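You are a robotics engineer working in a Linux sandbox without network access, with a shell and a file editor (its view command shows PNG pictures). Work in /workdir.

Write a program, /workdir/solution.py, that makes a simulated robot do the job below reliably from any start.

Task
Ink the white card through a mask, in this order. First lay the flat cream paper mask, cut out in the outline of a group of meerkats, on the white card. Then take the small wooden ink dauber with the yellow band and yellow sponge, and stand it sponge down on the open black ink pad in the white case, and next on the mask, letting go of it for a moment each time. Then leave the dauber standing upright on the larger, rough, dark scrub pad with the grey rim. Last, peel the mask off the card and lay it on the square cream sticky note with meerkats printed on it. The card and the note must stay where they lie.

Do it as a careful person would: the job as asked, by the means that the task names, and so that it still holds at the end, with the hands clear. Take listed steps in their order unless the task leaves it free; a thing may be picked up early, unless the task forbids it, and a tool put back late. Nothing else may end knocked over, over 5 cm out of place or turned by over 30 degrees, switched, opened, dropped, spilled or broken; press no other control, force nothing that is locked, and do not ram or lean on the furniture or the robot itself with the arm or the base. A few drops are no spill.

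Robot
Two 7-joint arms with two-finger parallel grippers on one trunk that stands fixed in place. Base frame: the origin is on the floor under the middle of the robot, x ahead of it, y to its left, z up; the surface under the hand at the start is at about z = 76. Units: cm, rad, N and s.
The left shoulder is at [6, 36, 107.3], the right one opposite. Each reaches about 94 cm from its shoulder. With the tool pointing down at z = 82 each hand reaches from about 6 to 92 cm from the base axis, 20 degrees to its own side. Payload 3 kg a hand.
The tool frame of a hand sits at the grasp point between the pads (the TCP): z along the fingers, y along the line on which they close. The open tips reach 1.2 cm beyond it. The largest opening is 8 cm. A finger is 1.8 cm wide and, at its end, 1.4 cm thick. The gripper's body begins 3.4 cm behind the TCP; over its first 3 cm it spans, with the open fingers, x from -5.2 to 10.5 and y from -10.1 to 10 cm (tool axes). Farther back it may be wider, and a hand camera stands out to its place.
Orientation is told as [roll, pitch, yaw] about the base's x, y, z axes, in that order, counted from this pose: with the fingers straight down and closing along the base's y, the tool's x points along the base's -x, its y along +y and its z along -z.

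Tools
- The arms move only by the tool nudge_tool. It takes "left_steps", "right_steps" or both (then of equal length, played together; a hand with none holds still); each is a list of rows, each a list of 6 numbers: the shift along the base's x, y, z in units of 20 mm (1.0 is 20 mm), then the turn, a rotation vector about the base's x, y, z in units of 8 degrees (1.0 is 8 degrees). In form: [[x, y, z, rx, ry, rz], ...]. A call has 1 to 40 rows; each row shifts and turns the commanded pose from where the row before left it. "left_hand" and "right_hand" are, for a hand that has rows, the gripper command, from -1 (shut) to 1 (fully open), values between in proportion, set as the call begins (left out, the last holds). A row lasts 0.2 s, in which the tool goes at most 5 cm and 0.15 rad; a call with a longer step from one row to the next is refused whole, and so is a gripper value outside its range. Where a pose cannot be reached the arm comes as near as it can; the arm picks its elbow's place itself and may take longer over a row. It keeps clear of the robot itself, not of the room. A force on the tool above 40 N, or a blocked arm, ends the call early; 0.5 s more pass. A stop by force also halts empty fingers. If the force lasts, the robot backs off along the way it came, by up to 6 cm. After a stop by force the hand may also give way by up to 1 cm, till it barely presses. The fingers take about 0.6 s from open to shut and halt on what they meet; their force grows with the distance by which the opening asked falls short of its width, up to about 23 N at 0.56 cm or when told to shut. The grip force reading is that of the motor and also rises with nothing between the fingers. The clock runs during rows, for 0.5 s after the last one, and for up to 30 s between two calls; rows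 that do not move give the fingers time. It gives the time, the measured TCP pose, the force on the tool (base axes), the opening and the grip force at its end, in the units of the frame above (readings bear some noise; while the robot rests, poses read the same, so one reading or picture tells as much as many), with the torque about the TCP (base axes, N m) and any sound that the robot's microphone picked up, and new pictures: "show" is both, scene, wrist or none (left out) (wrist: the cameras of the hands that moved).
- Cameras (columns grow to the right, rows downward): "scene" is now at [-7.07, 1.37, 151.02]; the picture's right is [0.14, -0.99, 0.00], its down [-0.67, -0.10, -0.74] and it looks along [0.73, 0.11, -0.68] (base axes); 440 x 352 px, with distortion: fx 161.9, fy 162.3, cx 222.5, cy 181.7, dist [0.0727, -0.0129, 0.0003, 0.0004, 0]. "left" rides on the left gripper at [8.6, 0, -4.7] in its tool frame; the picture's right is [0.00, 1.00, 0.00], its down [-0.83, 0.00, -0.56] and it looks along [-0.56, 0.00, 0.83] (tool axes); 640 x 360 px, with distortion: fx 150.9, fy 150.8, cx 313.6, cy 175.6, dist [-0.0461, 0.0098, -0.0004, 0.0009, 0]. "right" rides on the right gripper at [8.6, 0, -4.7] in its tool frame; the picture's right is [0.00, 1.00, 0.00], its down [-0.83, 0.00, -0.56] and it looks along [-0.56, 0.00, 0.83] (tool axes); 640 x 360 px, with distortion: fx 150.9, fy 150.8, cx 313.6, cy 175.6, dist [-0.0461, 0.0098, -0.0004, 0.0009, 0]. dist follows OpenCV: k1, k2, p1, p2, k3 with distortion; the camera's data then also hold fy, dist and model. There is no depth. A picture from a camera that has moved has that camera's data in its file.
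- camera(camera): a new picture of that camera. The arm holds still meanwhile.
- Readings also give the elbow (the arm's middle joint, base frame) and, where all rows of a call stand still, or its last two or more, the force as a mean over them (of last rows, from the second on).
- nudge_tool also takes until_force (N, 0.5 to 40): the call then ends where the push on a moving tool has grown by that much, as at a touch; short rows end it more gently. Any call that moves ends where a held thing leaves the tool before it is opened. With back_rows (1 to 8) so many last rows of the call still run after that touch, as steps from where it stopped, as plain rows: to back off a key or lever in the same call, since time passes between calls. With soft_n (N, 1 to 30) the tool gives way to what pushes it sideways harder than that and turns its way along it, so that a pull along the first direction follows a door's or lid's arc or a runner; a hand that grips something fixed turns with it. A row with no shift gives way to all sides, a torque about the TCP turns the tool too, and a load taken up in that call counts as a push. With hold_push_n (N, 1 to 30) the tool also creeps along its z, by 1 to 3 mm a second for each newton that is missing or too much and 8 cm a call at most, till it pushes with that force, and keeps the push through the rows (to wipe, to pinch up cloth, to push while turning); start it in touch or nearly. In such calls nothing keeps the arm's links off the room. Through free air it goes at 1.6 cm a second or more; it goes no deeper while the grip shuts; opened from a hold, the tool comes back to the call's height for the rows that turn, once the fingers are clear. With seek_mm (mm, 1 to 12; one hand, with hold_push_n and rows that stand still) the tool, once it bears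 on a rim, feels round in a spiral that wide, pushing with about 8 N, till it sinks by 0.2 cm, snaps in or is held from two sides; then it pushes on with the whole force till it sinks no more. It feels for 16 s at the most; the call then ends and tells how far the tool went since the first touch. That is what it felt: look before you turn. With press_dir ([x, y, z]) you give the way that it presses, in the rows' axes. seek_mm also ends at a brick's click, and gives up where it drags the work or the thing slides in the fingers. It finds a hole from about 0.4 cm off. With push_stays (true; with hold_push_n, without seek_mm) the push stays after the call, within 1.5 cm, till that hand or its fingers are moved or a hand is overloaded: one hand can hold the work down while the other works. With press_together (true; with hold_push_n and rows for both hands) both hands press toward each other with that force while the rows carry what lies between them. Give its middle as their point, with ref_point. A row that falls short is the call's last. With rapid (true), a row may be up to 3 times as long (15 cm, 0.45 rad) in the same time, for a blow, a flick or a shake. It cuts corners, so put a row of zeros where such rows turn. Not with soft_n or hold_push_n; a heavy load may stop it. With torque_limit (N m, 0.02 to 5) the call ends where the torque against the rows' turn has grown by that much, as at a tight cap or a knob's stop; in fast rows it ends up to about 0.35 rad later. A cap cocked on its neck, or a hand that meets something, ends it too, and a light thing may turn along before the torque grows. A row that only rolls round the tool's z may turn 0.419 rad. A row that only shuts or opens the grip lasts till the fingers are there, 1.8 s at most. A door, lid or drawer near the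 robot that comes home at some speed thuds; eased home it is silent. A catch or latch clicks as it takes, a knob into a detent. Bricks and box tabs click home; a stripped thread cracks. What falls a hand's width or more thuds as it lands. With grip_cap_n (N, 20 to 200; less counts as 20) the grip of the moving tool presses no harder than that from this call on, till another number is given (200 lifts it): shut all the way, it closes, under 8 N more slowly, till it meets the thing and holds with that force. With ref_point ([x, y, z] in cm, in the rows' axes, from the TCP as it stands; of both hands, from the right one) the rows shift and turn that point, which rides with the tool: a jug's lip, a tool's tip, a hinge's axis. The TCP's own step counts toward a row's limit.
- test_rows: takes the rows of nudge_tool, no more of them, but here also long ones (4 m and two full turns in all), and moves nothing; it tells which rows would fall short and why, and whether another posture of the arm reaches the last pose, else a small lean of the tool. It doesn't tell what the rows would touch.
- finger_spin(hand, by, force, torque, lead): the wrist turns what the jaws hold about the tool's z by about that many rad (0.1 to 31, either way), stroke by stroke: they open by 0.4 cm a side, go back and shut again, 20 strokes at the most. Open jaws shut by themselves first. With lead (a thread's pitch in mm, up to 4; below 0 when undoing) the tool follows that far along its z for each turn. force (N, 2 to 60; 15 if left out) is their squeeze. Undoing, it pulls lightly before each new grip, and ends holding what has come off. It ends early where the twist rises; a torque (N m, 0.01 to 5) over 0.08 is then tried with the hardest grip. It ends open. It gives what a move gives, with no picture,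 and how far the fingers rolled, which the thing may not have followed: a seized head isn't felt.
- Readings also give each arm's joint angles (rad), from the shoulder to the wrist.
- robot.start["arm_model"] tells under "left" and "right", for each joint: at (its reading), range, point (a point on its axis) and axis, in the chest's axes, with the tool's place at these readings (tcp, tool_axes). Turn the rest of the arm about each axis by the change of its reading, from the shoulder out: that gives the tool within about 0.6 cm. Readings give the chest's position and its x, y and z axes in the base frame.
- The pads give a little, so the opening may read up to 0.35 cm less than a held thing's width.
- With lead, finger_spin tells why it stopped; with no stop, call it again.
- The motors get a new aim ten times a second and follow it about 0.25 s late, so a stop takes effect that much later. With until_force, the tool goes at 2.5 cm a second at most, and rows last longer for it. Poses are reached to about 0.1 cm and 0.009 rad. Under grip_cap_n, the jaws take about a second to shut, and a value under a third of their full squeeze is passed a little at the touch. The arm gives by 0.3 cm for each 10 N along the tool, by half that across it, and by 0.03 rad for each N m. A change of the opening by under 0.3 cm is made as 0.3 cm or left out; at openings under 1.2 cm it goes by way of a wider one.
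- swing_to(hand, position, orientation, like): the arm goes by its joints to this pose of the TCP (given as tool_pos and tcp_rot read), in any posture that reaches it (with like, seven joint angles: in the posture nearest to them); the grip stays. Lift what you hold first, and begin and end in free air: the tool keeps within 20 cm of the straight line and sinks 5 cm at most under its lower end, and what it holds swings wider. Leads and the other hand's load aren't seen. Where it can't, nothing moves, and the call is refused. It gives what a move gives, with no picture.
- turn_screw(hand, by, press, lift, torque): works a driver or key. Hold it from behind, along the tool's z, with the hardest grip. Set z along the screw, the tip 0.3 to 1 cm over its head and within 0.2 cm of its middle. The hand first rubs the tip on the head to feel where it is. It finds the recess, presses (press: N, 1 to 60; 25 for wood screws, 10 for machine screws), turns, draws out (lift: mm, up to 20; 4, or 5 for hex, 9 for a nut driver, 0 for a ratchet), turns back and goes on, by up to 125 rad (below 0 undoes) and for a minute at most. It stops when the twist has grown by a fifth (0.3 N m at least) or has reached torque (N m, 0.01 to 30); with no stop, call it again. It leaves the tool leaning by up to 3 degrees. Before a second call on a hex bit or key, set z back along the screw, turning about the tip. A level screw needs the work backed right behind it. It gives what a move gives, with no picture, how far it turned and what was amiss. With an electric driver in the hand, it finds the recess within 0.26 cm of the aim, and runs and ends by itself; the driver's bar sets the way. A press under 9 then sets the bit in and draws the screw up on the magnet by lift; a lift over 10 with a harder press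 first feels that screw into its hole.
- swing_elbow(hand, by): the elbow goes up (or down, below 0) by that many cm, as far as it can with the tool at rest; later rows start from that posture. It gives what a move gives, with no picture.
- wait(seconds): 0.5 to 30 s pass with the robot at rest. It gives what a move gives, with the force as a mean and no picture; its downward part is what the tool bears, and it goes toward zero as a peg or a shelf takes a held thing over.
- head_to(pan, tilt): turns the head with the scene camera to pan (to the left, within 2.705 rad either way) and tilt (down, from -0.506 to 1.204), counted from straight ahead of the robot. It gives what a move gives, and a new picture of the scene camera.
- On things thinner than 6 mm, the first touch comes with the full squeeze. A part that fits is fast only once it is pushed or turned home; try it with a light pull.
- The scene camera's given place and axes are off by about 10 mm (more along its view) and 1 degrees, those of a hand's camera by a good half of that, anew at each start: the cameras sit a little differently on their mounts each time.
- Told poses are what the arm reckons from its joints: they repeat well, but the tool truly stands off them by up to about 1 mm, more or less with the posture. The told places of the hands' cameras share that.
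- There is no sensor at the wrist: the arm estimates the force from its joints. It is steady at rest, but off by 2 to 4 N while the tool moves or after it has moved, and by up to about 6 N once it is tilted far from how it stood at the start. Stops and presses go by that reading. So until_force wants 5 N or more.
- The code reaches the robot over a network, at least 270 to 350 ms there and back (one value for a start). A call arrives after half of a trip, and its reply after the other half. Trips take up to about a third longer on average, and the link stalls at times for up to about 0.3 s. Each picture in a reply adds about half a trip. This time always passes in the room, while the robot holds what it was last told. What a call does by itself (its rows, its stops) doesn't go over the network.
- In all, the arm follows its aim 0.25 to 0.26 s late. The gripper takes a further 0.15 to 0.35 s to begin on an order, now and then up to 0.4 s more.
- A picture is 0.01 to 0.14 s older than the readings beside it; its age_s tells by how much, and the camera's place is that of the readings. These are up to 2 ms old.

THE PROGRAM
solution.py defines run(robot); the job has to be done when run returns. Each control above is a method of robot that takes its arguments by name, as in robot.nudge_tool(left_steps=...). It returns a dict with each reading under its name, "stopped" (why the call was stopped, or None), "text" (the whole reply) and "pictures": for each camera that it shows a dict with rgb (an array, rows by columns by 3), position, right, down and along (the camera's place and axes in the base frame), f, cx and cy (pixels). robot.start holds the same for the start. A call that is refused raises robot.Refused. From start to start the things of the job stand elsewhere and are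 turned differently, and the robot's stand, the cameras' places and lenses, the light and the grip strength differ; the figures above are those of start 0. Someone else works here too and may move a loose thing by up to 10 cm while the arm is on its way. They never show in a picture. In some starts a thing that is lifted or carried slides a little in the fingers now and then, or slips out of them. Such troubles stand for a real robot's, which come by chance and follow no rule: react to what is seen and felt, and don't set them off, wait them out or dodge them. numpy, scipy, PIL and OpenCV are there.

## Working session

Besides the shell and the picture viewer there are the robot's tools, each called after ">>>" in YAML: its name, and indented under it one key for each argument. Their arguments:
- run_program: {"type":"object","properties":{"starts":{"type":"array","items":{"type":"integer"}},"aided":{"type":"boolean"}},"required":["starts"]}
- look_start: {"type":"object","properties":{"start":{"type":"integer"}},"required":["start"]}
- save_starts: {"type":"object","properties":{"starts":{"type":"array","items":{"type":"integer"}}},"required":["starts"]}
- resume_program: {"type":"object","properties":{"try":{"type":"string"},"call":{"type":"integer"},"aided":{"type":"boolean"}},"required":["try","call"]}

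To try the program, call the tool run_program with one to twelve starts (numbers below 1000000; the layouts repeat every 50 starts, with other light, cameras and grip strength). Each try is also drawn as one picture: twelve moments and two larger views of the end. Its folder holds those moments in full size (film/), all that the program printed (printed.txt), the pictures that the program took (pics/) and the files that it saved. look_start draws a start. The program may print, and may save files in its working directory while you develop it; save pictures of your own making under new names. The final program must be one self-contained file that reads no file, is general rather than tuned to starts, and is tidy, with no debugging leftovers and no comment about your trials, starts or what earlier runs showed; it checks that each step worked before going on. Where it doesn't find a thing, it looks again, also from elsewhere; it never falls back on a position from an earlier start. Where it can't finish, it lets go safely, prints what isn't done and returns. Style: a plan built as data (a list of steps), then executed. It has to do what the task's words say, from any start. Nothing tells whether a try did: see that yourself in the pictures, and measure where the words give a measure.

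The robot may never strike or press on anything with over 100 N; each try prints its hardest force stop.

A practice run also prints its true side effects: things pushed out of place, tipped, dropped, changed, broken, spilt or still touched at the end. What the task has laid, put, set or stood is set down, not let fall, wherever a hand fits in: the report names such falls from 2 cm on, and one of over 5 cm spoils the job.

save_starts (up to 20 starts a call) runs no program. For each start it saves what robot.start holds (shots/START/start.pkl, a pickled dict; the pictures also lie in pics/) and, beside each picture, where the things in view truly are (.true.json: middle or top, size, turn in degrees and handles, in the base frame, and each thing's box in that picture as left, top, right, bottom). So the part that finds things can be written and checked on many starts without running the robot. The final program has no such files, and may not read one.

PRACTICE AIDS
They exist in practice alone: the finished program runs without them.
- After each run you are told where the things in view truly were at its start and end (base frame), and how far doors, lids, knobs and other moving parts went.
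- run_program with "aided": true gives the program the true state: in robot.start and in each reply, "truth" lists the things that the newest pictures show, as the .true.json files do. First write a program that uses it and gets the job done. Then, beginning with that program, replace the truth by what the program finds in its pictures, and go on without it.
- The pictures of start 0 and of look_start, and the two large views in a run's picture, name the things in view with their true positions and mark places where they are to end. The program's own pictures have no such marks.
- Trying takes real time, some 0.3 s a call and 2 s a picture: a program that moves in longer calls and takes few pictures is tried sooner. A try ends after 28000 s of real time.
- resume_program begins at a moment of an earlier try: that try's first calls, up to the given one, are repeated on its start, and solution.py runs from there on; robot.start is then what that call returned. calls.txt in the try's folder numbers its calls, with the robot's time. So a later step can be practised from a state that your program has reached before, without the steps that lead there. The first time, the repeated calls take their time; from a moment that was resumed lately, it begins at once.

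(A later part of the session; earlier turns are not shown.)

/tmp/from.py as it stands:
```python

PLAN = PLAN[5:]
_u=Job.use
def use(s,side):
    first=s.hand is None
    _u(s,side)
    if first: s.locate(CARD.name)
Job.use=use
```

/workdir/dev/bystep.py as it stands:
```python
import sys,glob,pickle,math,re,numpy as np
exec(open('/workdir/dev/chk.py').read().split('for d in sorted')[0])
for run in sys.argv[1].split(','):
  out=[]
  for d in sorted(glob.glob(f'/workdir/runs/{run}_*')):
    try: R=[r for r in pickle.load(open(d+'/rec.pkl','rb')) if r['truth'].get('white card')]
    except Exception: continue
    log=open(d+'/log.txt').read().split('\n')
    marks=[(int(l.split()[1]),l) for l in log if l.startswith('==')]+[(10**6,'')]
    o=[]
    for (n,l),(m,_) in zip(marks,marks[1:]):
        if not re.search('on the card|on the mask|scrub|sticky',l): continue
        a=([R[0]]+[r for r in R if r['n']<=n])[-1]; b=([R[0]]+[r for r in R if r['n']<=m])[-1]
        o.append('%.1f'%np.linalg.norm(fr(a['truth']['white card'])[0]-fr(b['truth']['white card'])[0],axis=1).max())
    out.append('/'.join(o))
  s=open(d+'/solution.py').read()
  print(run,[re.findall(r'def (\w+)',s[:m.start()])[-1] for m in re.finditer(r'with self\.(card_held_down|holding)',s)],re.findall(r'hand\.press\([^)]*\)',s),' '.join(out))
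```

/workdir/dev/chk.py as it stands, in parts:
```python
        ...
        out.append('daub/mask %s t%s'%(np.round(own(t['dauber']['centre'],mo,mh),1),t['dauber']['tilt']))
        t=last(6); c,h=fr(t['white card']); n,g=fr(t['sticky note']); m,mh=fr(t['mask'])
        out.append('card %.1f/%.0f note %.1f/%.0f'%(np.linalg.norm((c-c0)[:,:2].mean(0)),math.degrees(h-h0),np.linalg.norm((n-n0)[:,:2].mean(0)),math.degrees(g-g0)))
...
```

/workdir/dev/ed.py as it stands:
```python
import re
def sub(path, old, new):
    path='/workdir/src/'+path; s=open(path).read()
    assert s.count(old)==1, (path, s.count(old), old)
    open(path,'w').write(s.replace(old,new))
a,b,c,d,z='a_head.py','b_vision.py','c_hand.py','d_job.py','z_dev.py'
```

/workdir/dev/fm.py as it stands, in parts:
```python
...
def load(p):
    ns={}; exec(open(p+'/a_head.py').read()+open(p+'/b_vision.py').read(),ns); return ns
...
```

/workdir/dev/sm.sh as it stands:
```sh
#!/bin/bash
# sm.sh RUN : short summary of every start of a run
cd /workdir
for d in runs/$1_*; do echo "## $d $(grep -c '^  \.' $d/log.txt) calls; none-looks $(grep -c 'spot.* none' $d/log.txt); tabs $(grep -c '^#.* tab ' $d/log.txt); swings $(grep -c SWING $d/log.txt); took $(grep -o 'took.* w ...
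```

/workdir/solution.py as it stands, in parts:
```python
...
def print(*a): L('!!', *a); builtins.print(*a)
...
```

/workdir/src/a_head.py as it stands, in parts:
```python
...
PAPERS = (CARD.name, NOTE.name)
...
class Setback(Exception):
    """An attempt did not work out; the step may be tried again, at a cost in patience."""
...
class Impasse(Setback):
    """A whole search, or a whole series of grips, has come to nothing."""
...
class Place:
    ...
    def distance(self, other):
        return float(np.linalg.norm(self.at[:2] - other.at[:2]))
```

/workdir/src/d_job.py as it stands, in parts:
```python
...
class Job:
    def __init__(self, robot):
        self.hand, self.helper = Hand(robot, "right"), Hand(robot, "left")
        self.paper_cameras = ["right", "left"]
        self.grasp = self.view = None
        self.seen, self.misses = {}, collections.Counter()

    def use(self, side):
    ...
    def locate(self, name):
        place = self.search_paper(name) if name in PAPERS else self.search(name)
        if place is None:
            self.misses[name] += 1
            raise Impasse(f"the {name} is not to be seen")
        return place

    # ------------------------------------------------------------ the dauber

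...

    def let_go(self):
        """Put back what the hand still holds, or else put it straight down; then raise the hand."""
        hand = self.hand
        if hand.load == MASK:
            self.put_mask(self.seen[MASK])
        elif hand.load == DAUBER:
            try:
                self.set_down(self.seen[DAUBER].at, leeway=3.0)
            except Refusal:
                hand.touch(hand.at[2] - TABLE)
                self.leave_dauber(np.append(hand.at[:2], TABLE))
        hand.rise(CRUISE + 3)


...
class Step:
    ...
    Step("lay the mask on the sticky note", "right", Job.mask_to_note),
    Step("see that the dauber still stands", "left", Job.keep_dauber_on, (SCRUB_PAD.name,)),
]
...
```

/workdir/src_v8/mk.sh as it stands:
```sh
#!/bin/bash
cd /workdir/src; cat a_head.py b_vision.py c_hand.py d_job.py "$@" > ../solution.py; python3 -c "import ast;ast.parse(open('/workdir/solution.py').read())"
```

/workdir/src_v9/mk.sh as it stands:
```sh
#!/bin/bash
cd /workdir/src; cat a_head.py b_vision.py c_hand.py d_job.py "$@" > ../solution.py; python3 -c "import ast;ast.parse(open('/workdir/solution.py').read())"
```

```bash
cd /workdir; dev/sm.sh 104; python3 dev/chk.py 104; python3 dev/bystep.py 103,104 | tail -25
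```

```text
## runs/104_start136 257 calls; none-looks 3; tabs 1; swings 1; took w0.11 w0.11 ; blot 0.74
## runs/104_start137 268 calls; none-looks 5; tabs 1; swings 3; took w0.10 w0.11 ; blot 0.52
## runs/104_start138 260 calls; none-looks 4; tabs 1; swings 0; took w0.06 w0.12 ; blot 0.53
## runs/104_start139 278 calls; none-looks 3; tabs 1; swings 0; took w0.09 w0.09 ; blot 0.65
## runs/104_start150 262 calls; none-looks 2; tabs 1; swings 0; took w0.10 w0.11 ; blot 0.69
## runs/104_start151 252 calls; none-looks 4; tabs 1; swings 0; took w0.10 w0.10 ; blot 0.75
## runs/104_start152 292 calls; none-looks 8; tabs 1; swings 0; took w0.11 w0.11 ; blot 0.68
## runs/104_start153 309 calls; none-looks 5; tabs 2; swings 6; took w0.09 w0.13 ; blot 0.70
## runs/104_start154 265 calls; none-looks 4; tabs 1; swings 0; took w0.10 w0.10 ; blot 0.49
## runs/104_start155 260 calls; none-looks 0; tabs 1; swings 0; took w0.10 w0.07 ; blot 0.53
## runs/104_start156 312 calls; none-looks 5; tabs 3; swings 0; took w0.13 w0.13 ; blot 0.60
## runs/104_start157 284 calls; none-looks 3; tabs 1; swings 6; took w0.10 w0.09 ; blot 0.54
136 mask/card [-0.7 -2.3] edge 0.8 | daub/mask [-0.4 -0.1] t0 | card 0.2/0 note 0.1/1 | mask/note [-0.6 -0.1] edge 0.3 | scrub 0.2 t0 | side 4@130
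137 mask/card [-0.9 -2.5] edge 0.5 | daub/mask [-0.2 -0.1] t0 | card 0.2/0 note 0.1/1 | mask/note [-0.3 -0.1] edge 0.3 | scrub 0.1 t0 | side 3@230
138 mask/card [-0.7 -2.3] edge 0.6 | daub/mask [-0.4 -0.6] t0 | card 0.2/0 note 0.1/1 | mask/note [-0.3 -0.1] edge 0.3 | scrub 0.1 t0 | side 5@189
139 mask/card [-0.7 -2.5] edge 0.5 | daub/mask [-0.3 -0.6] t0 | card 0.1/0 note 0.1/1 | mask/note [-0.5 -0. ] edge 0.4 | scrub 0.1 t0 | side 4@78
150 mask/card [-0.9 -2.4] edge 0.6 | daub/mask [-0.3 -0.3] t0 | card 0.1/0 note 0.1/1 | mask/note [-0.8 -0.2] edge 0.2 | scrub 0.2 t0 | side 4@136
151 mask/card [-0.9 -2.4] edge 0.5 | daub/mask [-0.3 -0.2] t0 | card 0.3/2 note 0.1/0 | mask/note [-0.4 -0.1] edge 0.3 | scrub 0.1 t0 | side 4@140
152 mask/card [-1.1 -2.5] edge 0.5 | daub/mask [-0.2 -0.3] t0 | card 0.4/0 note 0.1/1 | mask/note [-0.7 -0.1] edge 0.3 | scrub 0.1 t0 | side 5@254
153 mask/card [-0.3 -2.4] edge 0.5 | daub/mask [-0.2 -0.2] t0 | card 0.1/0 note 0.1/1 | mask/note [-0.2  0. ] edge 0.3 | scrub 0.3 t0 | side 4@82
154 mask/card [-0.9 -2.4] edge 0.6 | daub/mask [-0.4 -0.2] t0 | card 0.3/0 note 0.1/1 | mask/note [-0.8 -0.2] edge 0.1 | scrub 0.2 t0 | side 5@139
155 mask/card [-0.9 -2.3] edge 0.6 | daub/mask [-0.2 -0.2] t0 | card 0.3/0 note 0.0/1 | mask/note [-0.7 -0.1] edge 0.2 | scrub 0.2 t0 | side 5@193
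156 mask/card [-0.2 -2.2] edge 0.8 | daub/mask [-0.3 -0.4] t0 | card 0.2/0 note 0.1/1 | mask/note [-0.1  0.2] edge 0.3 | scrub 0.0 t0 | side 4@297
157 mask/card [-0.7 -2.4] edge 0.5 | daub/mask [-0.4 -0.2] t0 | card 0.2/0 note 0.1/1 | mask/note [-0.5 -0.2] edge 0.1 | scrub 0.1 t0 | side 4@210
103 ['stand_dauber', 'take_mask', 'mask_to_card'] ['hand.press(10, 16)'] 0.2/0.1/0.1/0.1 0.2/0.1/0.0/0.2 0.1/0.1/0.0/0.1 0.1/0.1/0.1/0.1 0.1/0.1/0.0/0.1 0.2/0.1/0.0/0.1 0.1/0.0/0.1/0.1 0.1/0.1/0.0/0.1
104 ['stand_dauber', 'take_mask', 'mask_to_card'] ['hand.press(10, 16)'] 0.1/0.2/0.0/0.1 0.1/0.0/0.0/0.1 0.1/0.1/0.0/0.1 0.1/0.1/0.0/0.1 0.1/0.1/0.0/0.1 0.1/0.2/0.3/0.2 0.2/0.1/0.1/0.2 0.0/0.1/0.0/0.2 0.1/0.1/0.0/0.1 0.2/0.2/0.0/0.0 0.1/0.1/0.0/0.1 0.1/0.0/0.0/0.2
```

```bash
cd /workdir; cat src/b_vision.py
```

```text
# ---------------------------------------------------------------- seeing

class View:
    """A hand camera's picture together with the geometry that it was taken in."""

    def __init__(self, picture, tcp, tool, opening, mount):
        self.picture, self.tcp, self.tool, self.opening = picture, tcp, tool, opening
        red, green, blue = np.moveaxis(picture["rgb"].astype(np.float32) + 6.0, -1, 0)
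        self.layers = {"light": np.log((red + green + blue) / 3), "blue": np.log(blue / red),
                       "yellow": np.log(np.minimum(red, green) / blue)}
        self.set_mount(mount)

    def set_mount(self, mount):
        """Put the camera at a place in the tool frame, with a roll about its line of sight."""
        if mount is None:
            mount = np.append((self.picture["position"] - self.tcp) @ self.tool, 0.0)
        told = np.array([self.picture[axis] for axis in ("right", "down", "along")], float)
        self.mount, self.eye = mount, self.tcp + self.tool @ mount[:3]
        self.axes = turn(mount[3]) @ told

    def project(self, points):
        lens = self.picture
        ray = (np.asarray(points, float) - self.eye) @ self.axes.T
        depth = np.maximum(ray[..., 2], 1e-3)
        x, y = ray[..., 0] / depth, ray[..., 1] / depth
        k1, k2, p1, p2, k3 = lens["dist"]
        r2 = np.minimum(x * x + y * y, 9.0)
        radial = 1 + r2 * (k1 + r2 * (k2 + r2 * k3))
        u = lens["f"] * (x * radial + 2 * p1 * x * y + p2 * (r2 + 2 * x * x)) + lens["cx"]
        v = lens["fy"] * (y * radial + p1 * (r2 + 2 * y * y) + 2 * p2 * x * y) + lens["cy"]
        return np.stack([u, v], -1)

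    def unproject(self, pixel, z):
        """The point at height z that shows at this pixel."""
        lens = self.picture
        matrix = np.array([[lens["f"], 0, lens["cx"]], [0, lens["fy"], lens["cy"]], [0, 0, 1]])
        flat = cv2.undistortPoints(np.array([[pixel]], float), matrix, np.asarray(lens["dist"]))
        ray = np.append(flat.ravel(), 1.0) @ self.axes
        return self.eye + ray * (z - self.eye[2]) / min(ray[2], -1e-3)

    def pad_marks(self):
        """For each finger pad, the column of its inner side and the row of its tip."""
        half = self.opening / 2
        return np.array([(self.project(self.tcp + self.tool @ [-0.9, side * half, 0.6])[0],
                          self.project(self.tcp + self.tool @ [0.9, side * (half + 0.5), 0.92])[1])
                         for side in (-1, 1)])

    def clear(self, pixels):
        """Which pixels lie in the picture and are not hidden by the hand."""
        (left, tip), (right, _) = self.pad_marks()
        u, v = pixels[..., 0], pixels[..., 1]
        outside = np.maximum(left - u, u - right)
        lowest = np.where(outside < -4, tip + 45, tip - 4 + np.clip(outside - 35, 0, 45))
        return (u > 1) & (u < self.picture["rgb"].shape[1] - 2) & (v > 1) & (v < lowest)

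    def sample(self, layer, points):
        """A layer's values at these points, and whether each of them is in sight."""
        pixels = self.project(points)
        values = ndimage.map_coordinates(self.layers[layer], [pixels[..., 1], pixels[..., 0]],
                                         order=1, mode="nearest")
        return values, self.clear(pixels)


def lattice(half_x, half_y, step):
    return np.meshgrid(*(step * np.arange(-round(half / step), round(half / step) + 1)
                         for half in (half_x, half_y)), indexing="ij")


def edge_along(profile, start, way):
    """Where a brightness profile, followed out of a dark area near `start`, is half way up."""
    near = np.arange(start - 4, start + 5)
    steepest = near[np.argmax(way * np.gradient(profile)[near])]
    span = steepest + way * np.arange(-3, 4)
    rising = np.maximum.accumulate(profile[span])
    return float(np.interp((rising[0] + rising[-1]) / 2, rising, span))


def find_mount(view):
    """The camera's mount as the black finger pads show it, or None if they are not distinct."""
    grey = np.exp(view.layers["light"])
    dark = cv2.GaussianBlur(grey, (0, 0), 0.8) < 0.47 * np.percentile(grey[195:275, 230:400], 60)
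    labels, count = ndimage.label(ndimage.binary_opening(dark, np.ones((7, 7))))
    blobs = [np.nonzero(labels == k) for k in range(1, count + 1)]
    marks = []
    for side, (column, row) in zip((-1, 1), view.pad_marks()):
        near = [(v, u) for v, u in blobs if 250 < len(u) < 1400
                and math.hypot(u.mean() - column - 9 * side, v.mean() - row - 18) < 36]
        if len(near) != 1:
            return None
        v, u = near[0]
        inner = u.max() if side < 0 else u.min()
        tip = edge_along(grey[:, inner + side * np.arange(5, 13)].mean(1), v.min(), -1)
        marks.append((edge_along(grey[round(tip) + np.arange(10, 18)].mean(0), inner, -side), tip))

    def misfit(mount):
        view.set_mount(mount)
        return np.append(view.pad_marks() - marks, 15 * mount[3])

    return optimize.least_squares(misfit, view.mount).x


def find_patch(view, patch, around, radius):
    """The best place for a rectangle whose four sides all show the patch's contrast."""
    step, blur = 0.2, 0.25
    half = np.array(patch.size) / 2
    x, y = lattice(*[radius + np.hypot(*half) + 1] * 2, step)
    sides = np.round(half / step).astype(int)

    def best_at(heading):
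        frame = Place(np.array([*around[:2], patch.z]), heading)
        values, seen = view.sample(patch.layer, frame.point(x, y))
        seen = ndimage.minimum_filter(seen, 5)
        slopes = [ndimage.gaussian_filter(values, blur / step, order) * 3 * blur / step
                  / patch.contrast for order in ((1, 0), (0, 1))]
        weight = seen * np.exp(-(ndimage.maximum_filter(np.hypot(*slopes), 5) / 5) ** 2)
        support = []
        for axis, slope in enumerate(slopes):
            line = ndimage.uniform_filter1d(np.tanh(slope) * weight, 2 * sides[1 - axis], 1 - axis)
            support += [np.roll(line, sides[axis], axis), -np.roll(line, -sides[axis], axis)]
        score = (np.min(support, 0) + np.mean(support, 0)) / 2 * (np.hypot(x, y) <= radius)
        k = np.unravel_index(np.argmax(score), score.shape)
        return Place(frame.point(x[k], y[k]), heading, float(score[k]))

    period = math.pi / 2 if half[0] == half[1] else math.pi
    found = max(map(best_at, np.arange(-period / 2, period / 2, period / 30)), key=score_of)
    return max(map(best_at, found.heading + np.radians(np.arange(-3, 4))), key=score_of)


def score_of(place):
    return place.score


def mask_stencil(x, y, blur):
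    """The mask's softened silhouette at points of its own frame, and the points near it."""
    step, half = 0.04, 150
    shape = np.zeros((2 * half + 1,) * 2, np.uint8)
    cv2.fillPoly(shape, [np.round(MASK_OUTLINE[:, ::-1] / step + half).astype(np.int32)], 1)
    depth = (ndimage.distance_transform_edt(shape) - ndimage.distance_transform_edt(1 - shape))
    depth = ndimage.map_coordinates(depth * step, [x / step + half, y / step + half],
                                    order=1, mode="nearest")
    return 0.5 + 0.5 * np.tanh(depth / blur), depth > -0.9


def find_mask(view, z, contrast, around, radius):
    """The mask lying flat at height z, where it is bluer than its ground by about `contrast`."""
    step = 0.2
    frame = Place(np.array([*around[:2], z]))
    x, y = lattice(radius + 5, radius + 5, step)
    values, seen = view.sample("blue", frame.point(x, y))
    values, seen = (values / contrast).astype(np.float32), seen.astype(np.float32)
    headings = np.radians(np.arange(-180, 180, 12))
    tx, ty = lattice(5, 5, step)
    cos, sin = np.cos(headings)[:, None, None], np.sin(headings)[:, None, None]
    best = Place(frame.at, 0.0, -1.0)
    for heading, shape, near in zip(headings, *mask_stencil(cos * tx + sin * ty,
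                                                            cos * ty - sin * tx, 0.25)):
        mean = (near / near.sum()).astype(np.float32)
        pattern = (mean * (shape - shape[near].mean()) / shape[near].std()).astype(np.float32)
        spread = cv2.filter2D(values ** 2, -1, mean) - cv2.filter2D(values, -1, mean) ** 2
        score = cv2.filter2D(values, -1, pattern) / np.sqrt(np.maximum(spread, 0) + 0.02)
        score *= (cv2.filter2D(seen, -1, mean) > 0.8) & (np.hypot(x, y) <= radius)
        k = np.unravel_index(np.argmax(score), score.shape)
        if score[k] > best.score:
            best = Place(frame.point(x[k], y[k]), heading, float(score[k]))
    return fit_mask(view, contrast, best) if best.score > 0.5 else best


def fit_mask(view, contrast, guess):
    """Refine the mask's place on its outline, leaving out the head, which may be turned up, and
    whatever is hidden by a thing of quite another colour."""
    x, y = lattice(4.0, 4.4, 0.08)
    shape, near = mask_stencil(x, y, 0.15)
    colour, seen = view.sample("blue", guess.point(x, y))
    hidden = ndimage.maximum_filter(np.abs((colour - np.median(colour[near])) / contrast) > 3.4, 9)
    near &= (x < 1.8) & seen & ~hidden
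    if near.sum() < 1500:
        return Place(guess.at, guess.heading, 0.0)
    x, y = x[near], y[near]
    terms = np.column_stack([shape[near], np.ones_like(x), x, y])
    solver = np.linalg.pinv(terms)

    def explain(change):
        place = Place(guess.point(change[0], change[1]), guess.heading + change[2] / 3)
        values = view.sample("blue", place.point(x, y))[0] / contrast
        weights = solver @ values
        signal = max(weights[0], 0.0) * terms[:, 0].std()
        place.score = signal / math.sqrt(signal ** 2 + np.var(values - terms @ weights) + 0.005)
        return place

    simplex = np.vstack([np.zeros(3), 0.2 * np.eye(3)])
    fit = optimize.minimize(lambda change: -explain(change).score, simplex[0], method="Nelder-Mead",
                            options={"initial_simplex": simplex, "xatol": 0.004, "fatol": 1e-4})
    return explain(fit.x)


def head_reach(view, contrast, mask):
    """How far the head reaches along the mask's x: less than HEAD_TIP if it is turned up."""
    along = np.arange(0.8, 3.6, 0.02)
    x, y = np.meshgrid(along, HEAD_Y + np.linspace(-0.2, 0.2, 9), indexing="ij")
    profile = view.sample("blue", mask.point(x, y))[0].mean(1) / contrast
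    level = (np.median(profile[along < 1.6]) + np.median(profile[along > 3.1])) / 2
    return float(along[0] + 0.02 * np.count_nonzero(profile > level))


def shading(view, place):
    """How dark print and ink make the paper round a place."""
    values = view.sample("light", place.point(*lattice(1.2, 2.4, 0.1)))[0]
    return ndimage.gaussian_filter(np.percentile(values, 80) - values, 3)


def draw_dauber(view, foot, axis):
    """How yellow the dauber would show: a picture cut-out and its upper left pixel."""
    heights = np.arange(0.0, 5.01, 0.1)
    radii, shades = (np.interp(heights, DAUBER_PROFILE[:, 0], DAUBER_PROFILE[:, k]) for k in (1, 2))
    angles = np.linspace(0, 2 * math.pi, 20, endpoint=False)
    ring = np.column_stack([np.cos(angles), np.sin(angles)]) @ np.linalg.svd([axis])[2][1:]
    discs = view.project(foot + heights[:, None, None] * axis + radii[:, None, None] * ring)
    margin = 2 + 0.3 * np.ptp(discs[0], axis=0).max()
    corner = np.floor(discs.min((0, 1)) - margin).astype(int)
    size = np.minimum(np.ceil(discs.max((0, 1)) + margin).astype(int) - corner, 200)
    canvas = np.zeros(3 * size[::-1], np.float32)
    for k in np.argsort(heights * np.dot(view.eye - foot, axis)):
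        outline = np.round((discs[k] - corner) * 3 + 1).astype(np.int32)
        cv2.fillConvexPoly(canvas, outline, float(shades[k]))
    small = cv2.resize(canvas, tuple(int(n) for n in size), interpolation=cv2.INTER_AREA)
    return cv2.GaussianBlur(small, (0, 0), 1.0), corner


def match_dauber(view, yellow, place):
    """Slide the drawn dauber over the picture near a place; gives the place where it fits best."""
    axis = place.along(1) - place.at
    start = place.along(-DAUBER_MIDDLE) + DAUBER_RADIUS * UP if place.fallen else place.at
    foot, border, score = start, 220, 0.0
    padded = cv2.copyMakeBorder(yellow, *[border] * 4, cv2.BORDER_CONSTANT, value=0)
    for reach in (12, 3):
        band = view.project(foot + DAUBER_BAND * axis)
        if not view.clear(band):
            return replace(place, score=0.0)
        drawn, corner = draw_dauber(view, foot, axis)
        left, top = np.maximum(corner + border - reach, 0)
        height, width = np.array(drawn.shape) + 2 * reach
        window = padded[top:top + height, left:left + width]
        gain = cv2.matchTemplate(window, drawn, cv2.TM_CCOEFF) / (drawn.var() * drawn.size + 1e-6)
        scores = cv2.matchTemplate(window, drawn, cv2.TM_CCOEFF_NORMED) * np.clip(gain / 0.5, 0, 1)
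        scores = cv2.resize(scores, None, fx=5, fy=5, interpolation=cv2.INTER_CUBIC)
        _, score, _, peak = cv2.minMaxLoc(scores)
        band = band + (np.array(peak) - 2) / 5 - reach
        foot = view.unproject(band, foot[2] + DAUBER_BAND * axis[2]) - DAUBER_BAND * axis
    return replace(place, at=place.at + foot - start, score=float(score))


def yellow_spots(view, wood):
    """How much yellower than the table's wood each pixel is, up to 1, and where that peaks."""
    yellow = np.clip(view.layers["yellow"] - wood - 0.03, 0, None).astype(np.float32) / 0.3
    lit = np.clip((np.exp(view.layers["light"]) - 25) / 20, 0, 1)
    smooth = cv2.GaussianBlur(yellow * lit, (0, 0), 1.2)
    rows, columns = np.nonzero((smooth == ndimage.maximum_filter(smooth, 9)) & (smooth > 0.5))
    spots = np.column_stack([columns, rows]).astype(float)
    return np.minimum(yellow, 1) * lit, spots[view.clear(spots)]


def find_dauber(view, wood, ground, around, radius):
    """The dauber, standing or fallen; `ground` gives the height of what lies under a point."""
    yellow, spots = yellow_spots(view, wood)

    def under(spot, height):
        for z in (INK_PAD.z, SCRUB_PAD.z, PAPER, TABLE):
            point = view.unproject(spot, z + height) - height * UP
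            if ground(point) >= z:
                break
        return point

    guesses = []
    for spot in spots:
        guesses.append(Place(under(spot, DAUBER_BAND)))
        end = under(spot, DAUBER_RADIUS)
        for heading in np.radians(np.arange(0, 360, 20)):
            for drop in {0.0, end[2] - ground(Place(end, heading).point(-3.5, 0))}:
                lying = Place(end, heading, fallen=True, slope=math.asin(drop / 4))
                guesses.append(replace(lying, at=lying.along(DAUBER_MIDDLE - DAUBER_BAND)))
    best = max((match_dauber(view, yellow, guess) for guess in guesses
                if np.linalg.norm(guess.at[:2] - around[:2]) < radius),
               key=score_of, default=Place(around, score=0.0))
    variants = []
    if best.fallen:
        variants = [replace(way, heading=way.heading + change) for way in (best, best.reversed())
                    for change in np.radians(np.arange(-12, 13, 3))]
    elif 0.5 < best.score < 0.85:
        for heading, slope in itertools.product(np.radians(np.arange(0, 360, 30)), (0.12, 0.24)):
            askew = Place(best.at, heading, slope=slope)
            shift = best.along(DAUBER_BAND) - askew.along(DAUBER_BAND)
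            variants.append(replace(askew, at=best.at + shift * (1, 1, 0)))
    return max([best, *(match_dauber(view, yellow, place) for place in variants)], key=score_of)
```

```bash
cd /workdir; ls dev; grep -il -E 'flatten|smooth(e|_)' dev/* src*/*.py runs/*/solution.py 2>/dev/null | head; ls runs/104_start150; cat dev/from.sh; cat src/y_lay.py; python3 - <<'E'
import pickle
R=pickle.load(open('/workdir/runs/104_start150/rec.pkl','rb'))
print(R[-1]['truth']['mask']); print(R[0]['truth']['mask'] or [r['truth']['mask'] for r in R if r['truth']['mask']][0])
E
tail -30 runs/104_start150/log.txt | cut -c1-130
```

```text
bystep.py
c1.py
cb.py
chk.py
cov.py
data.py
drift.py
e1.py
e10.py
e11.py
e12.py
e13.py
e14.py
e15.py
e16.py
e17.py
e18.py
e2.py
e3.py
e4.py
e5.py
e6.py
e7.py
e8.py
e9.py
ed.py
end.py
expo.py
f1.py
f2.py
f3.py
fd.py
fm.py
from.sh
g1.py
g2.py
g3.py
g4.py
g5.py
geo.py
hang.py
ink.py
inkoff.py
j.py
last.sh
lg.sh
lib.py
mk.sh
mont.py
moved.py
mv2.py
nb.py
p2.py
pins.py
q6.py
rr.py
sat.py
slips.py
sm.sh
t1.py
t10.py
t11.py
t12.py
t2.py
t3.py
t4.py
t5.py
t5r.py
t6.py
t7.py
t8.py
t9.py
tw.py
um.py
v0.py
vt.py
when.py
x.py
src_v3/d_job.py
runs/042_start14/solution.py
runs/042_start17/solution.py
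runs/042_start2/solution.py
runs/042_start33/solution.py
runs/043_start17/solution.py
runs/043_start2/solution.py
runs/044_start17/solution.py
runs/045_start2/solution.py
runs/046_start2/solution.py
calls.txt
film
film.png
log.txt
pics
printed.txt
rec.pkl
solution.py
#!/bin/bash
# from.sh k : build a dev program that begins at plan step k
cd /workdir/src; printf "\nPLAN = PLAN[$1:]\n$2\n" > /tmp/from.py; ./mk.sh z_dev.py /tmp/from.py

def run(robot):
    robot = _Robot(robot)
    job = Job(robot); hand = job.hand
    goal = Place(Place(np.array([58.89, -14.30, PAPER]), 0.035).point(NOTE_FLAT, 0), 0.035)
    def see(tag):
        hand.look(); c = goal.own(np.array(_truth['flat meerkat mask']['own_corners']))
        L('P', tag, 'tip', f2(goal.own(hand.at)[[0, 2]] - [0, FINGER_TIP]), 'base', f2(c[:2].mean(0)[[0, 2]]), 'head', f2(c[3][[0, 2]]), 'top %.1f' % (_truth['flat meerkat mask']['top_z'] - PAPER))
    see('start')
    angles, lengths = np.radians(np.linspace(53, 7.5, 13)), np.linspace(3.28, 3.48, 13)
    arc = goal.point(MASK_BASE + lengths * np.cos(angles), HEAD_Y, FINGER_TIP + lengths * np.sin(angles))
    hand.move(arc[0], pace=0.4, within=0.25); see('arc0')
    for k in range(0, _END, 2):
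        hand.play(np.diff(arc[k:k + 3], axis=0)); see('arc%d' % (k + 2))
    for w in (0.4, 1.0, 3.0):
        hand.grip(w); see('w%s' % w)
    hand.rise(CRUISE); see('up')
    pickle.dump(_rec, open('rec.pkl', 'wb'))
_END = 12
{'name': 'flat meerkat mask', 'centre': [63.0, -19.5, 76.5], 'corners': [[63.9, -22.0, 76.3], [63.2, -16.2, 76.3], [61.5, -16.2, 76.3], [61.9, -22.9, 76.3]], 'top_z': 77.4, 'own_corners': [[61.5, -16.2, 76.3], [61.9, -22.9, 76.3], [64.5, -20.5, 77.4], [64.5, -19.4, 77.4]], 'lies_open': 1.0}
{'name': 'flat meerkat mask', 'centre': [51.4, -10.0, 76.0], 'corners': [[53.9, -11.2, 76.0], [51.8, -6.8, 76.0], [50.0, -6.6, 76.0], [50.0, -13.4, 76.0]], 'top_z': 76.0, 'own_corners': [[50.0, -6.6, 76.0], [50.0, -13.4, 76.0], [53.9, -11.2, 76.0], [54.1, -10.1, 76.0]], 'lies_open': 1.0}
#239 spot sticky note [63.81,-19.28,76.33] 3.0 s0.61 T[63.8,-19.3,76.5]
  .240 t478 r2 [63.79,-16.26,84.21] [0.000,-0.002,1.574] F[-1,-2,2] w0.11 g20 q[0.0,0.5,0.3,2.0,-0.3,0.7,-1.1] e[29,-33,130]  
  .241 t479 r2 [63.26,-19.86,84.21] [-0.002,-0.002,1.622] F[0,-0,2] w0.11 g20 q[-0.0,0.5,0.3,2.0,-0.3,0.6,-1.2] e[28,-34,131]  
  .242 t480 r2 [63.33,-19.80,81.66] [0.000,0.000,1.620] F[-0,-0,1] w0.11 g21 q[-0.0,0.6,0.3,2.0,-0.3,0.6,-1.2] e[29,-34,130]  
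  .243 t482 r4 [63.24,-19.75,80.12] [0.000,0.000,1.620] F[1,2,2] w0.11 g21 q[-0.0,0.6,0.3,2.0,-0.3,0.6,-1.1] e[30,-34,129]  
  .244 t485 r12 [64.73,-19.69,78.01] [0.000,0.000,1.620] F[-1,1,2] w0.11 g21 q[-0.0,0.7,0.3,2.0,-0.3,0.6,-1.1] e[32,-34,127]  
  .245 t487 r4 [64.72,-19.70,78.00] [0.000,0.000,1.620] F[-1,1,2] w0.42 g0 q[-0.0,0.7,0.3,2.0,-0.3,0.6,-1.1] e[32,-34,127]  
  .246 t489 r4 [64.72,-19.70,78.00] [0.000,0.000,1.620] F[-1,1,2] w1.02 g0 q[-0.0,0.7,0.3,2.0,-0.3,0.6,-1.1] e[32,-34,127]  
  .247 t491 r4 [64.72,-19.70,78.00] [0.000,0.000,1.620] F[-1,1,2] w3.02 g0 q[-0.0,0.7,0.3,2.0,-0.3,0.6,-1.1] e[32,-34,127]  
  .248 t493 r5 [64.72,-19.66,84.18] [0.000,0.000,1.620] F[2,-2,1] w3.02 g0 q[-0.0,0.5,0.3,2.0,-0.3,0.7,-1.2] e[29,-34,130]  
  .249 t494 r2 [63.83,-16.25,84.17] [-0.002,0.009,1.576] F[-1,-0,-0] w3.02 g0 q[0.0,0.5,0.3,2.0,-0.3,0.7,-1.1] e[29,-33,130]  
  .250 t495 r2 [63.84,-16.30,83.86] [0.000,-0.002,1.569] F[1,0,1] w3.02 g0 q[0.0,0.5,0.3,2.0,-0.3,0.7,-1.1] e[29,-33,130]  
  .251 t496 r1 [63.85,-16.29,83.87] [0.000,-0.002,1.569] F[1,0,1] w3.02 g0 q[0.0,0.5,0.3,2.0,-0.3,0.7,-1.1] e[29,-33,130]  
#251 spot sticky note [63.81,-19.28,76.33] 3.0 s0.76 T[63.8,-19.3,76.5]
    T[63.0,-19.5,76.5][61.5,-16.2,76.3,61.9,-22.9,76.3,64.5,-20.5,77.4,64.5,-19.4,77.4]77.4 T[66.0,-4.5,76.3][60.9,1.8,76.3,60.9,-
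== 251 see that the dauber still stands
  .252 t498 r3 [63.74,-16.31,87.16] [0.000,-0.002,1.569] F[-0,0,0] w3.02 g0 q[0.0,0.5,0.3,2.0,-0.2,0.7,-1.1] e[28,-33,132]  
  .253 t502 r13 [42.05,-38.05,100.02] [0.011,-0.009,-0.002] F[1,0,3] w3.02 g0 q[-0.2,-0.5,0.2,2.8,0.1,0.9,-0.1] e[-1,-33,139]  
  .254 t505 l13 [40.80,31.96,85.91] [0.000,0.002,-1.576] F[-0,0,0] w6.36 g0 q[0.3,-0.1,-0.2,2.9,-0.1,0.4,-1.4] e[11,36,140]  
  .255 t506 l2 [36.55,32.26,85.86] [0.004,0.002,-1.571] F[1,-1,1] w6.36 g0 q[0.3,-0.2,-0.2,3.0,-0.1,0.3,-1.4] e[7,37,140]  
  .256 t507 l1 [36.57,32.31,85.89] [0.005,0.000,-1.571] F[-0,-1,1] w6.36 g0 q[0.3,-0.2,-0.2,3.0,-0.1,0.3,-1.4] e[7,37,140]  
#256 spot dauber [36.54,32.36,77.40] 0.0 s0.96 T[36.6,32.3,79.9] tilt 0
  .257 t509 l2 [40.71,31.78,85.91] [0.002,0.002,-1.572] F[-1,-1,-1] w6.36 g0 q[0.3,-0.1,-0.2,2.9,-0.1,0.4,-1.4] e[11,36,140]  
  .258 t510 l2 [40.19,28.55,84.92] [0.005,-0.003,-1.567] F[0,1,1] w6.36 g0 q[0.3,-0.1,-0.1,2.9,-0.0,0.3,-1.3] e[12,35,139]  
  .259 t512 l2 [36.62,29.33,84.86] [-0.002,0.002,-1.569] F[-0,-1,2] w6.36 g0 q[0.3,-0.2,-0.1,3.0,-0.1,0.3,-1.3] e[9,36,140]  
  .260 t513 l1 [36.63,29.33,84.86] [-0.005,0.002,-1.569] F[-0,-1,2] w6.36 g0 q[0.3,-0.2,-0.1,3.0,-0.1,0.3,-1.3] e[9,36,140]  
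#260 spot scrub pad [36.54,32.32,77.40] 49.0 s0.75 T[36.5,32.1,76.7] 
    T[63.0,-19.5,76.5][61.5,-16.2,76.3,61.9,-22.9,76.3,64.5,-20.5,77.4,64.5,-19.4,77.4]77.4 T[66.0,-4.5,76.3][60.9,1.8,76.3,60.9,-
  .261 t514 l2 [40.12,28.56,84.86] [-0.007,0.003,-1.569] F[-0,-0,2] w6.36 g0 q[0.3,-0.1,-0.1,2.9,-0.0,0.3,-1.3] e[12,35,139]  
  .262 t518 l13 [41.96,38.05,99.91] [0.005,-0.002,0.003] F[-0,0,1] w6.36 g0 q[-0.0,-0.5,-0.0,2.8,-0.0,0.9,-0.0] e[-2,36,139]  
```

```bash
cd /workdir; grep -n -i -A16 -E 'def (flatten|smooth)' runs/046_start2/solution.py src_v3/d_job.py | cut -d- -f2- | cut -c1-130 | head -50; for d in runs/042_* runs/043_* runs/044_* runs/045_* runs/046_*; do echo $d; grep -h -E '^    T' $d/log.txt | cut -c1-110 | tail -2; done
```

```text
runs/046_start2/solution.py:833:    def smooth_tab(self, mask):
834-        """Stroke the tab flat with the near finger and press it down."""
835-        hand = self.hand
836-        hand.move(mask.point(HEAD_TIP + hand.opening / 2, HEAD_Y, FINGER_TIP + 0.4),
837-                  self.across(mask.heading, -0.02), pace=0.3)
838-        hand.touch(1.0)
839-
840-    def make_room(self, side):
841-        """Stand the dauber aside if it is in the way at the mask."""
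842-        self.use(side)
843-        self.locate(MASK)
844-        if self.in_the_way(self.locate(DAUBER)):
845-            self.stand_dauber(side, SPARE_SPOT)
846-
847-    def mask_to_card(self, side):
848-        self.use(side)
849-        self.locate(CARD.name)
-
src_v3/d_job.py:310:    def smooth_tab(self, mask):
311-        """Stroke the tab flat with the near finger and press it down."""
312-        hand = self.hand
313-        hand.move(mask.point(HEAD_TIP + hand.opening / 2, HEAD_Y, FINGER_TIP + 0.4),
314-                  self.across(mask.heading, -0.02), pace=0.3)
315-        hand.touch(1.0)
316-
317-    def make_room(self, side):
318-        """Stand the dauber aside if it is in the way at the mask."""
319-        self.use(side)
320-        self.locate(MASK)
321-        if self.in_the_way(self.locate(DAUBER)):
322-            self.stand_dauber(side, SPARE_SPOT)
323-
324-    def mask_to_card(self, side):
325-        self.use(side)
326-        self.locate(CARD.name)
runs/042_start14
    T[55.4,9.3,76.4][54.0,12.7,76.4,54.1,5.9,76.4,57.1,8.2,77.0,57.1,9.3,77.0]77.0 T[56.2,10.6,76.3][51.3,17.1
    T[54.6,-4.4,76.6][52.8,-1.3,76.3,54.0,-7.9,76.3,55.9,-5.2,77.6,55.8,-4.2,77.5]77.6 T[56.3,10.5,76.3][51.4,
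runs/042_start17
    T[41.4,5.0,76.0][40.0,8.4,76.0,40.0,1.6,76.0,43.9,3.8,76.0,44.1,4.9,76.0]76.0 T[55.9,10.6,76.3][50.8,16.9,
    T[43.8,4.9,76.2][42.7,8.3,76.0,42.5,1.6,76.0,44.6,3.7,77.3,44.7,4.8,77.2]77.3 T[55.9,10.6,76.3][50.8,16.9,
runs/042_start2
    T[70.8,-0.7,76.4][69.5,2.7,76.4,69.5,-4.1,76.4,72.5,-2.0,76.9,72.5,-0.9,76.9]76.9 T[71.0,0.5,76.3][65.9,6.
    T[68.5,-14.5,76.4][67.0,-11.1,76.3,67.3,-17.9,76.3,70.4,-15.6,77.1,70.2,-14.5,77.0]77.1 T[71.0,0.5,76.3][6
runs/042_start33
    T[60.3,-10.8,76.4][58.9,-7.3,76.4,58.9,-14.1,76.4,62.1,-11.9,77.1,62.1,-10.8,77.0]77.1 T[61.2,-9.4,76.3][5
    T[58.4,-24.3,76.4][56.9,-20.9,76.3,57.2,-27.7,76.3,60.5,-25.3,77.2,60.4,-24.2,77.2]77.2 T[61.2,-9.4,76.3][
runs/043_start17
    T[41.4,5.0,76.0][40.0,8.4,76.0,40.0,1.6,76.0,43.9,3.8,76.0,44.1,4.9,76.0]76.0 T[55.9,10.6,76.3][50.8,16.9,
    T[55.3,9.3,76.4][54.0,12.8,76.4,53.9,6.0,76.4,57.2,8.1,76.9,57.2,9.2,77.0]77.0 T[56.2,10.6,76.3][51.2,17.0
runs/043_start2
    T[56.4,-5.0,76.0][55.0,-1.6,76.0,55.0,-8.4,76.0,58.9,-6.2,76.0,59.1,-5.1,76.0]76.0 T[70.9,0.6,76.3][65.8,6
    T[70.5,-0.7,76.4][69.3,2.8,76.4,69.0,-4.0,76.4,72.1,-2.0,76.8,72.2,-0.9,76.9]76.9 T[71.1,0.6,76.3][66.0,6.
runs/044_start17
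runs/045_start2
runs/046_start2grep: runs/044_start17/log.txt: No such file or directory
grep: runs/045_start2/log.txt: No such file or directory
grep: runs/046_start2/log.txt: No such file or directory
```

```bash
cd /workdir; python3 - <<'E'
exec(open('/workdir/dev/ed.py').read())
sub(d,'''        self.seen, self.misses = {}, collections.Counter()
''','''        self.seen, self.first_seen, self.misses = {}, {}, collections.Counter()
''')
sub(d,'''            raise Impasse(f"the {name} is not to be seen")
        return place
''','''            raise Impasse(f"the {name} is not to be seen")
        self.first_seen.setdefault(name, place)
        return place
''')
sub(d,'''    def let_go(self):
''','''    def check_papers(self):
        for name in PAPERS:
            shift = self.locate(name).distance(self.first_seen[name])
            if shift > 2.0:
                raise Setback(f"the {name} has shifted by {shift:.1f} cm")

    def let_go(self):
''')
sub(d,'''    Step("see that the dauber still stands"''','''    Step("see that the card and the note have stayed", "right", Job.check_papers, patience=2),
    Step("see that the dauber still stands"''')
E
awk 'length>100' src/[a-d]*.py; for d in runs/*; do n=$(grep -c slipped $d/printed.txt 2>/dev/null); s=${d##*start}; [ -s $d/log.txt ] && grep -q 'see that the dauber' $d/log.txt && echo "$((s%50)) $s $n"; done | sort -n | awk '{a[$1]=a[$1]" "$2":"$3} END{for(k in a) if (a[k] ~ /:[1-9]/) print k, a[k]}' | sort -n
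```

```text
7  107:1 157:0
8  108:0 108:0 108:1 108:5
26  126:3
31  131:2
33  133:1 83:0
38  138:0 88:0 88:1
```

```bash
cd /workdir/src; ./mk.sh z_dev.py; sed -i 's/t=last(6);/t=R[-1]["truth"];/' ../dev/chk.py
```

```text
(no output)
```

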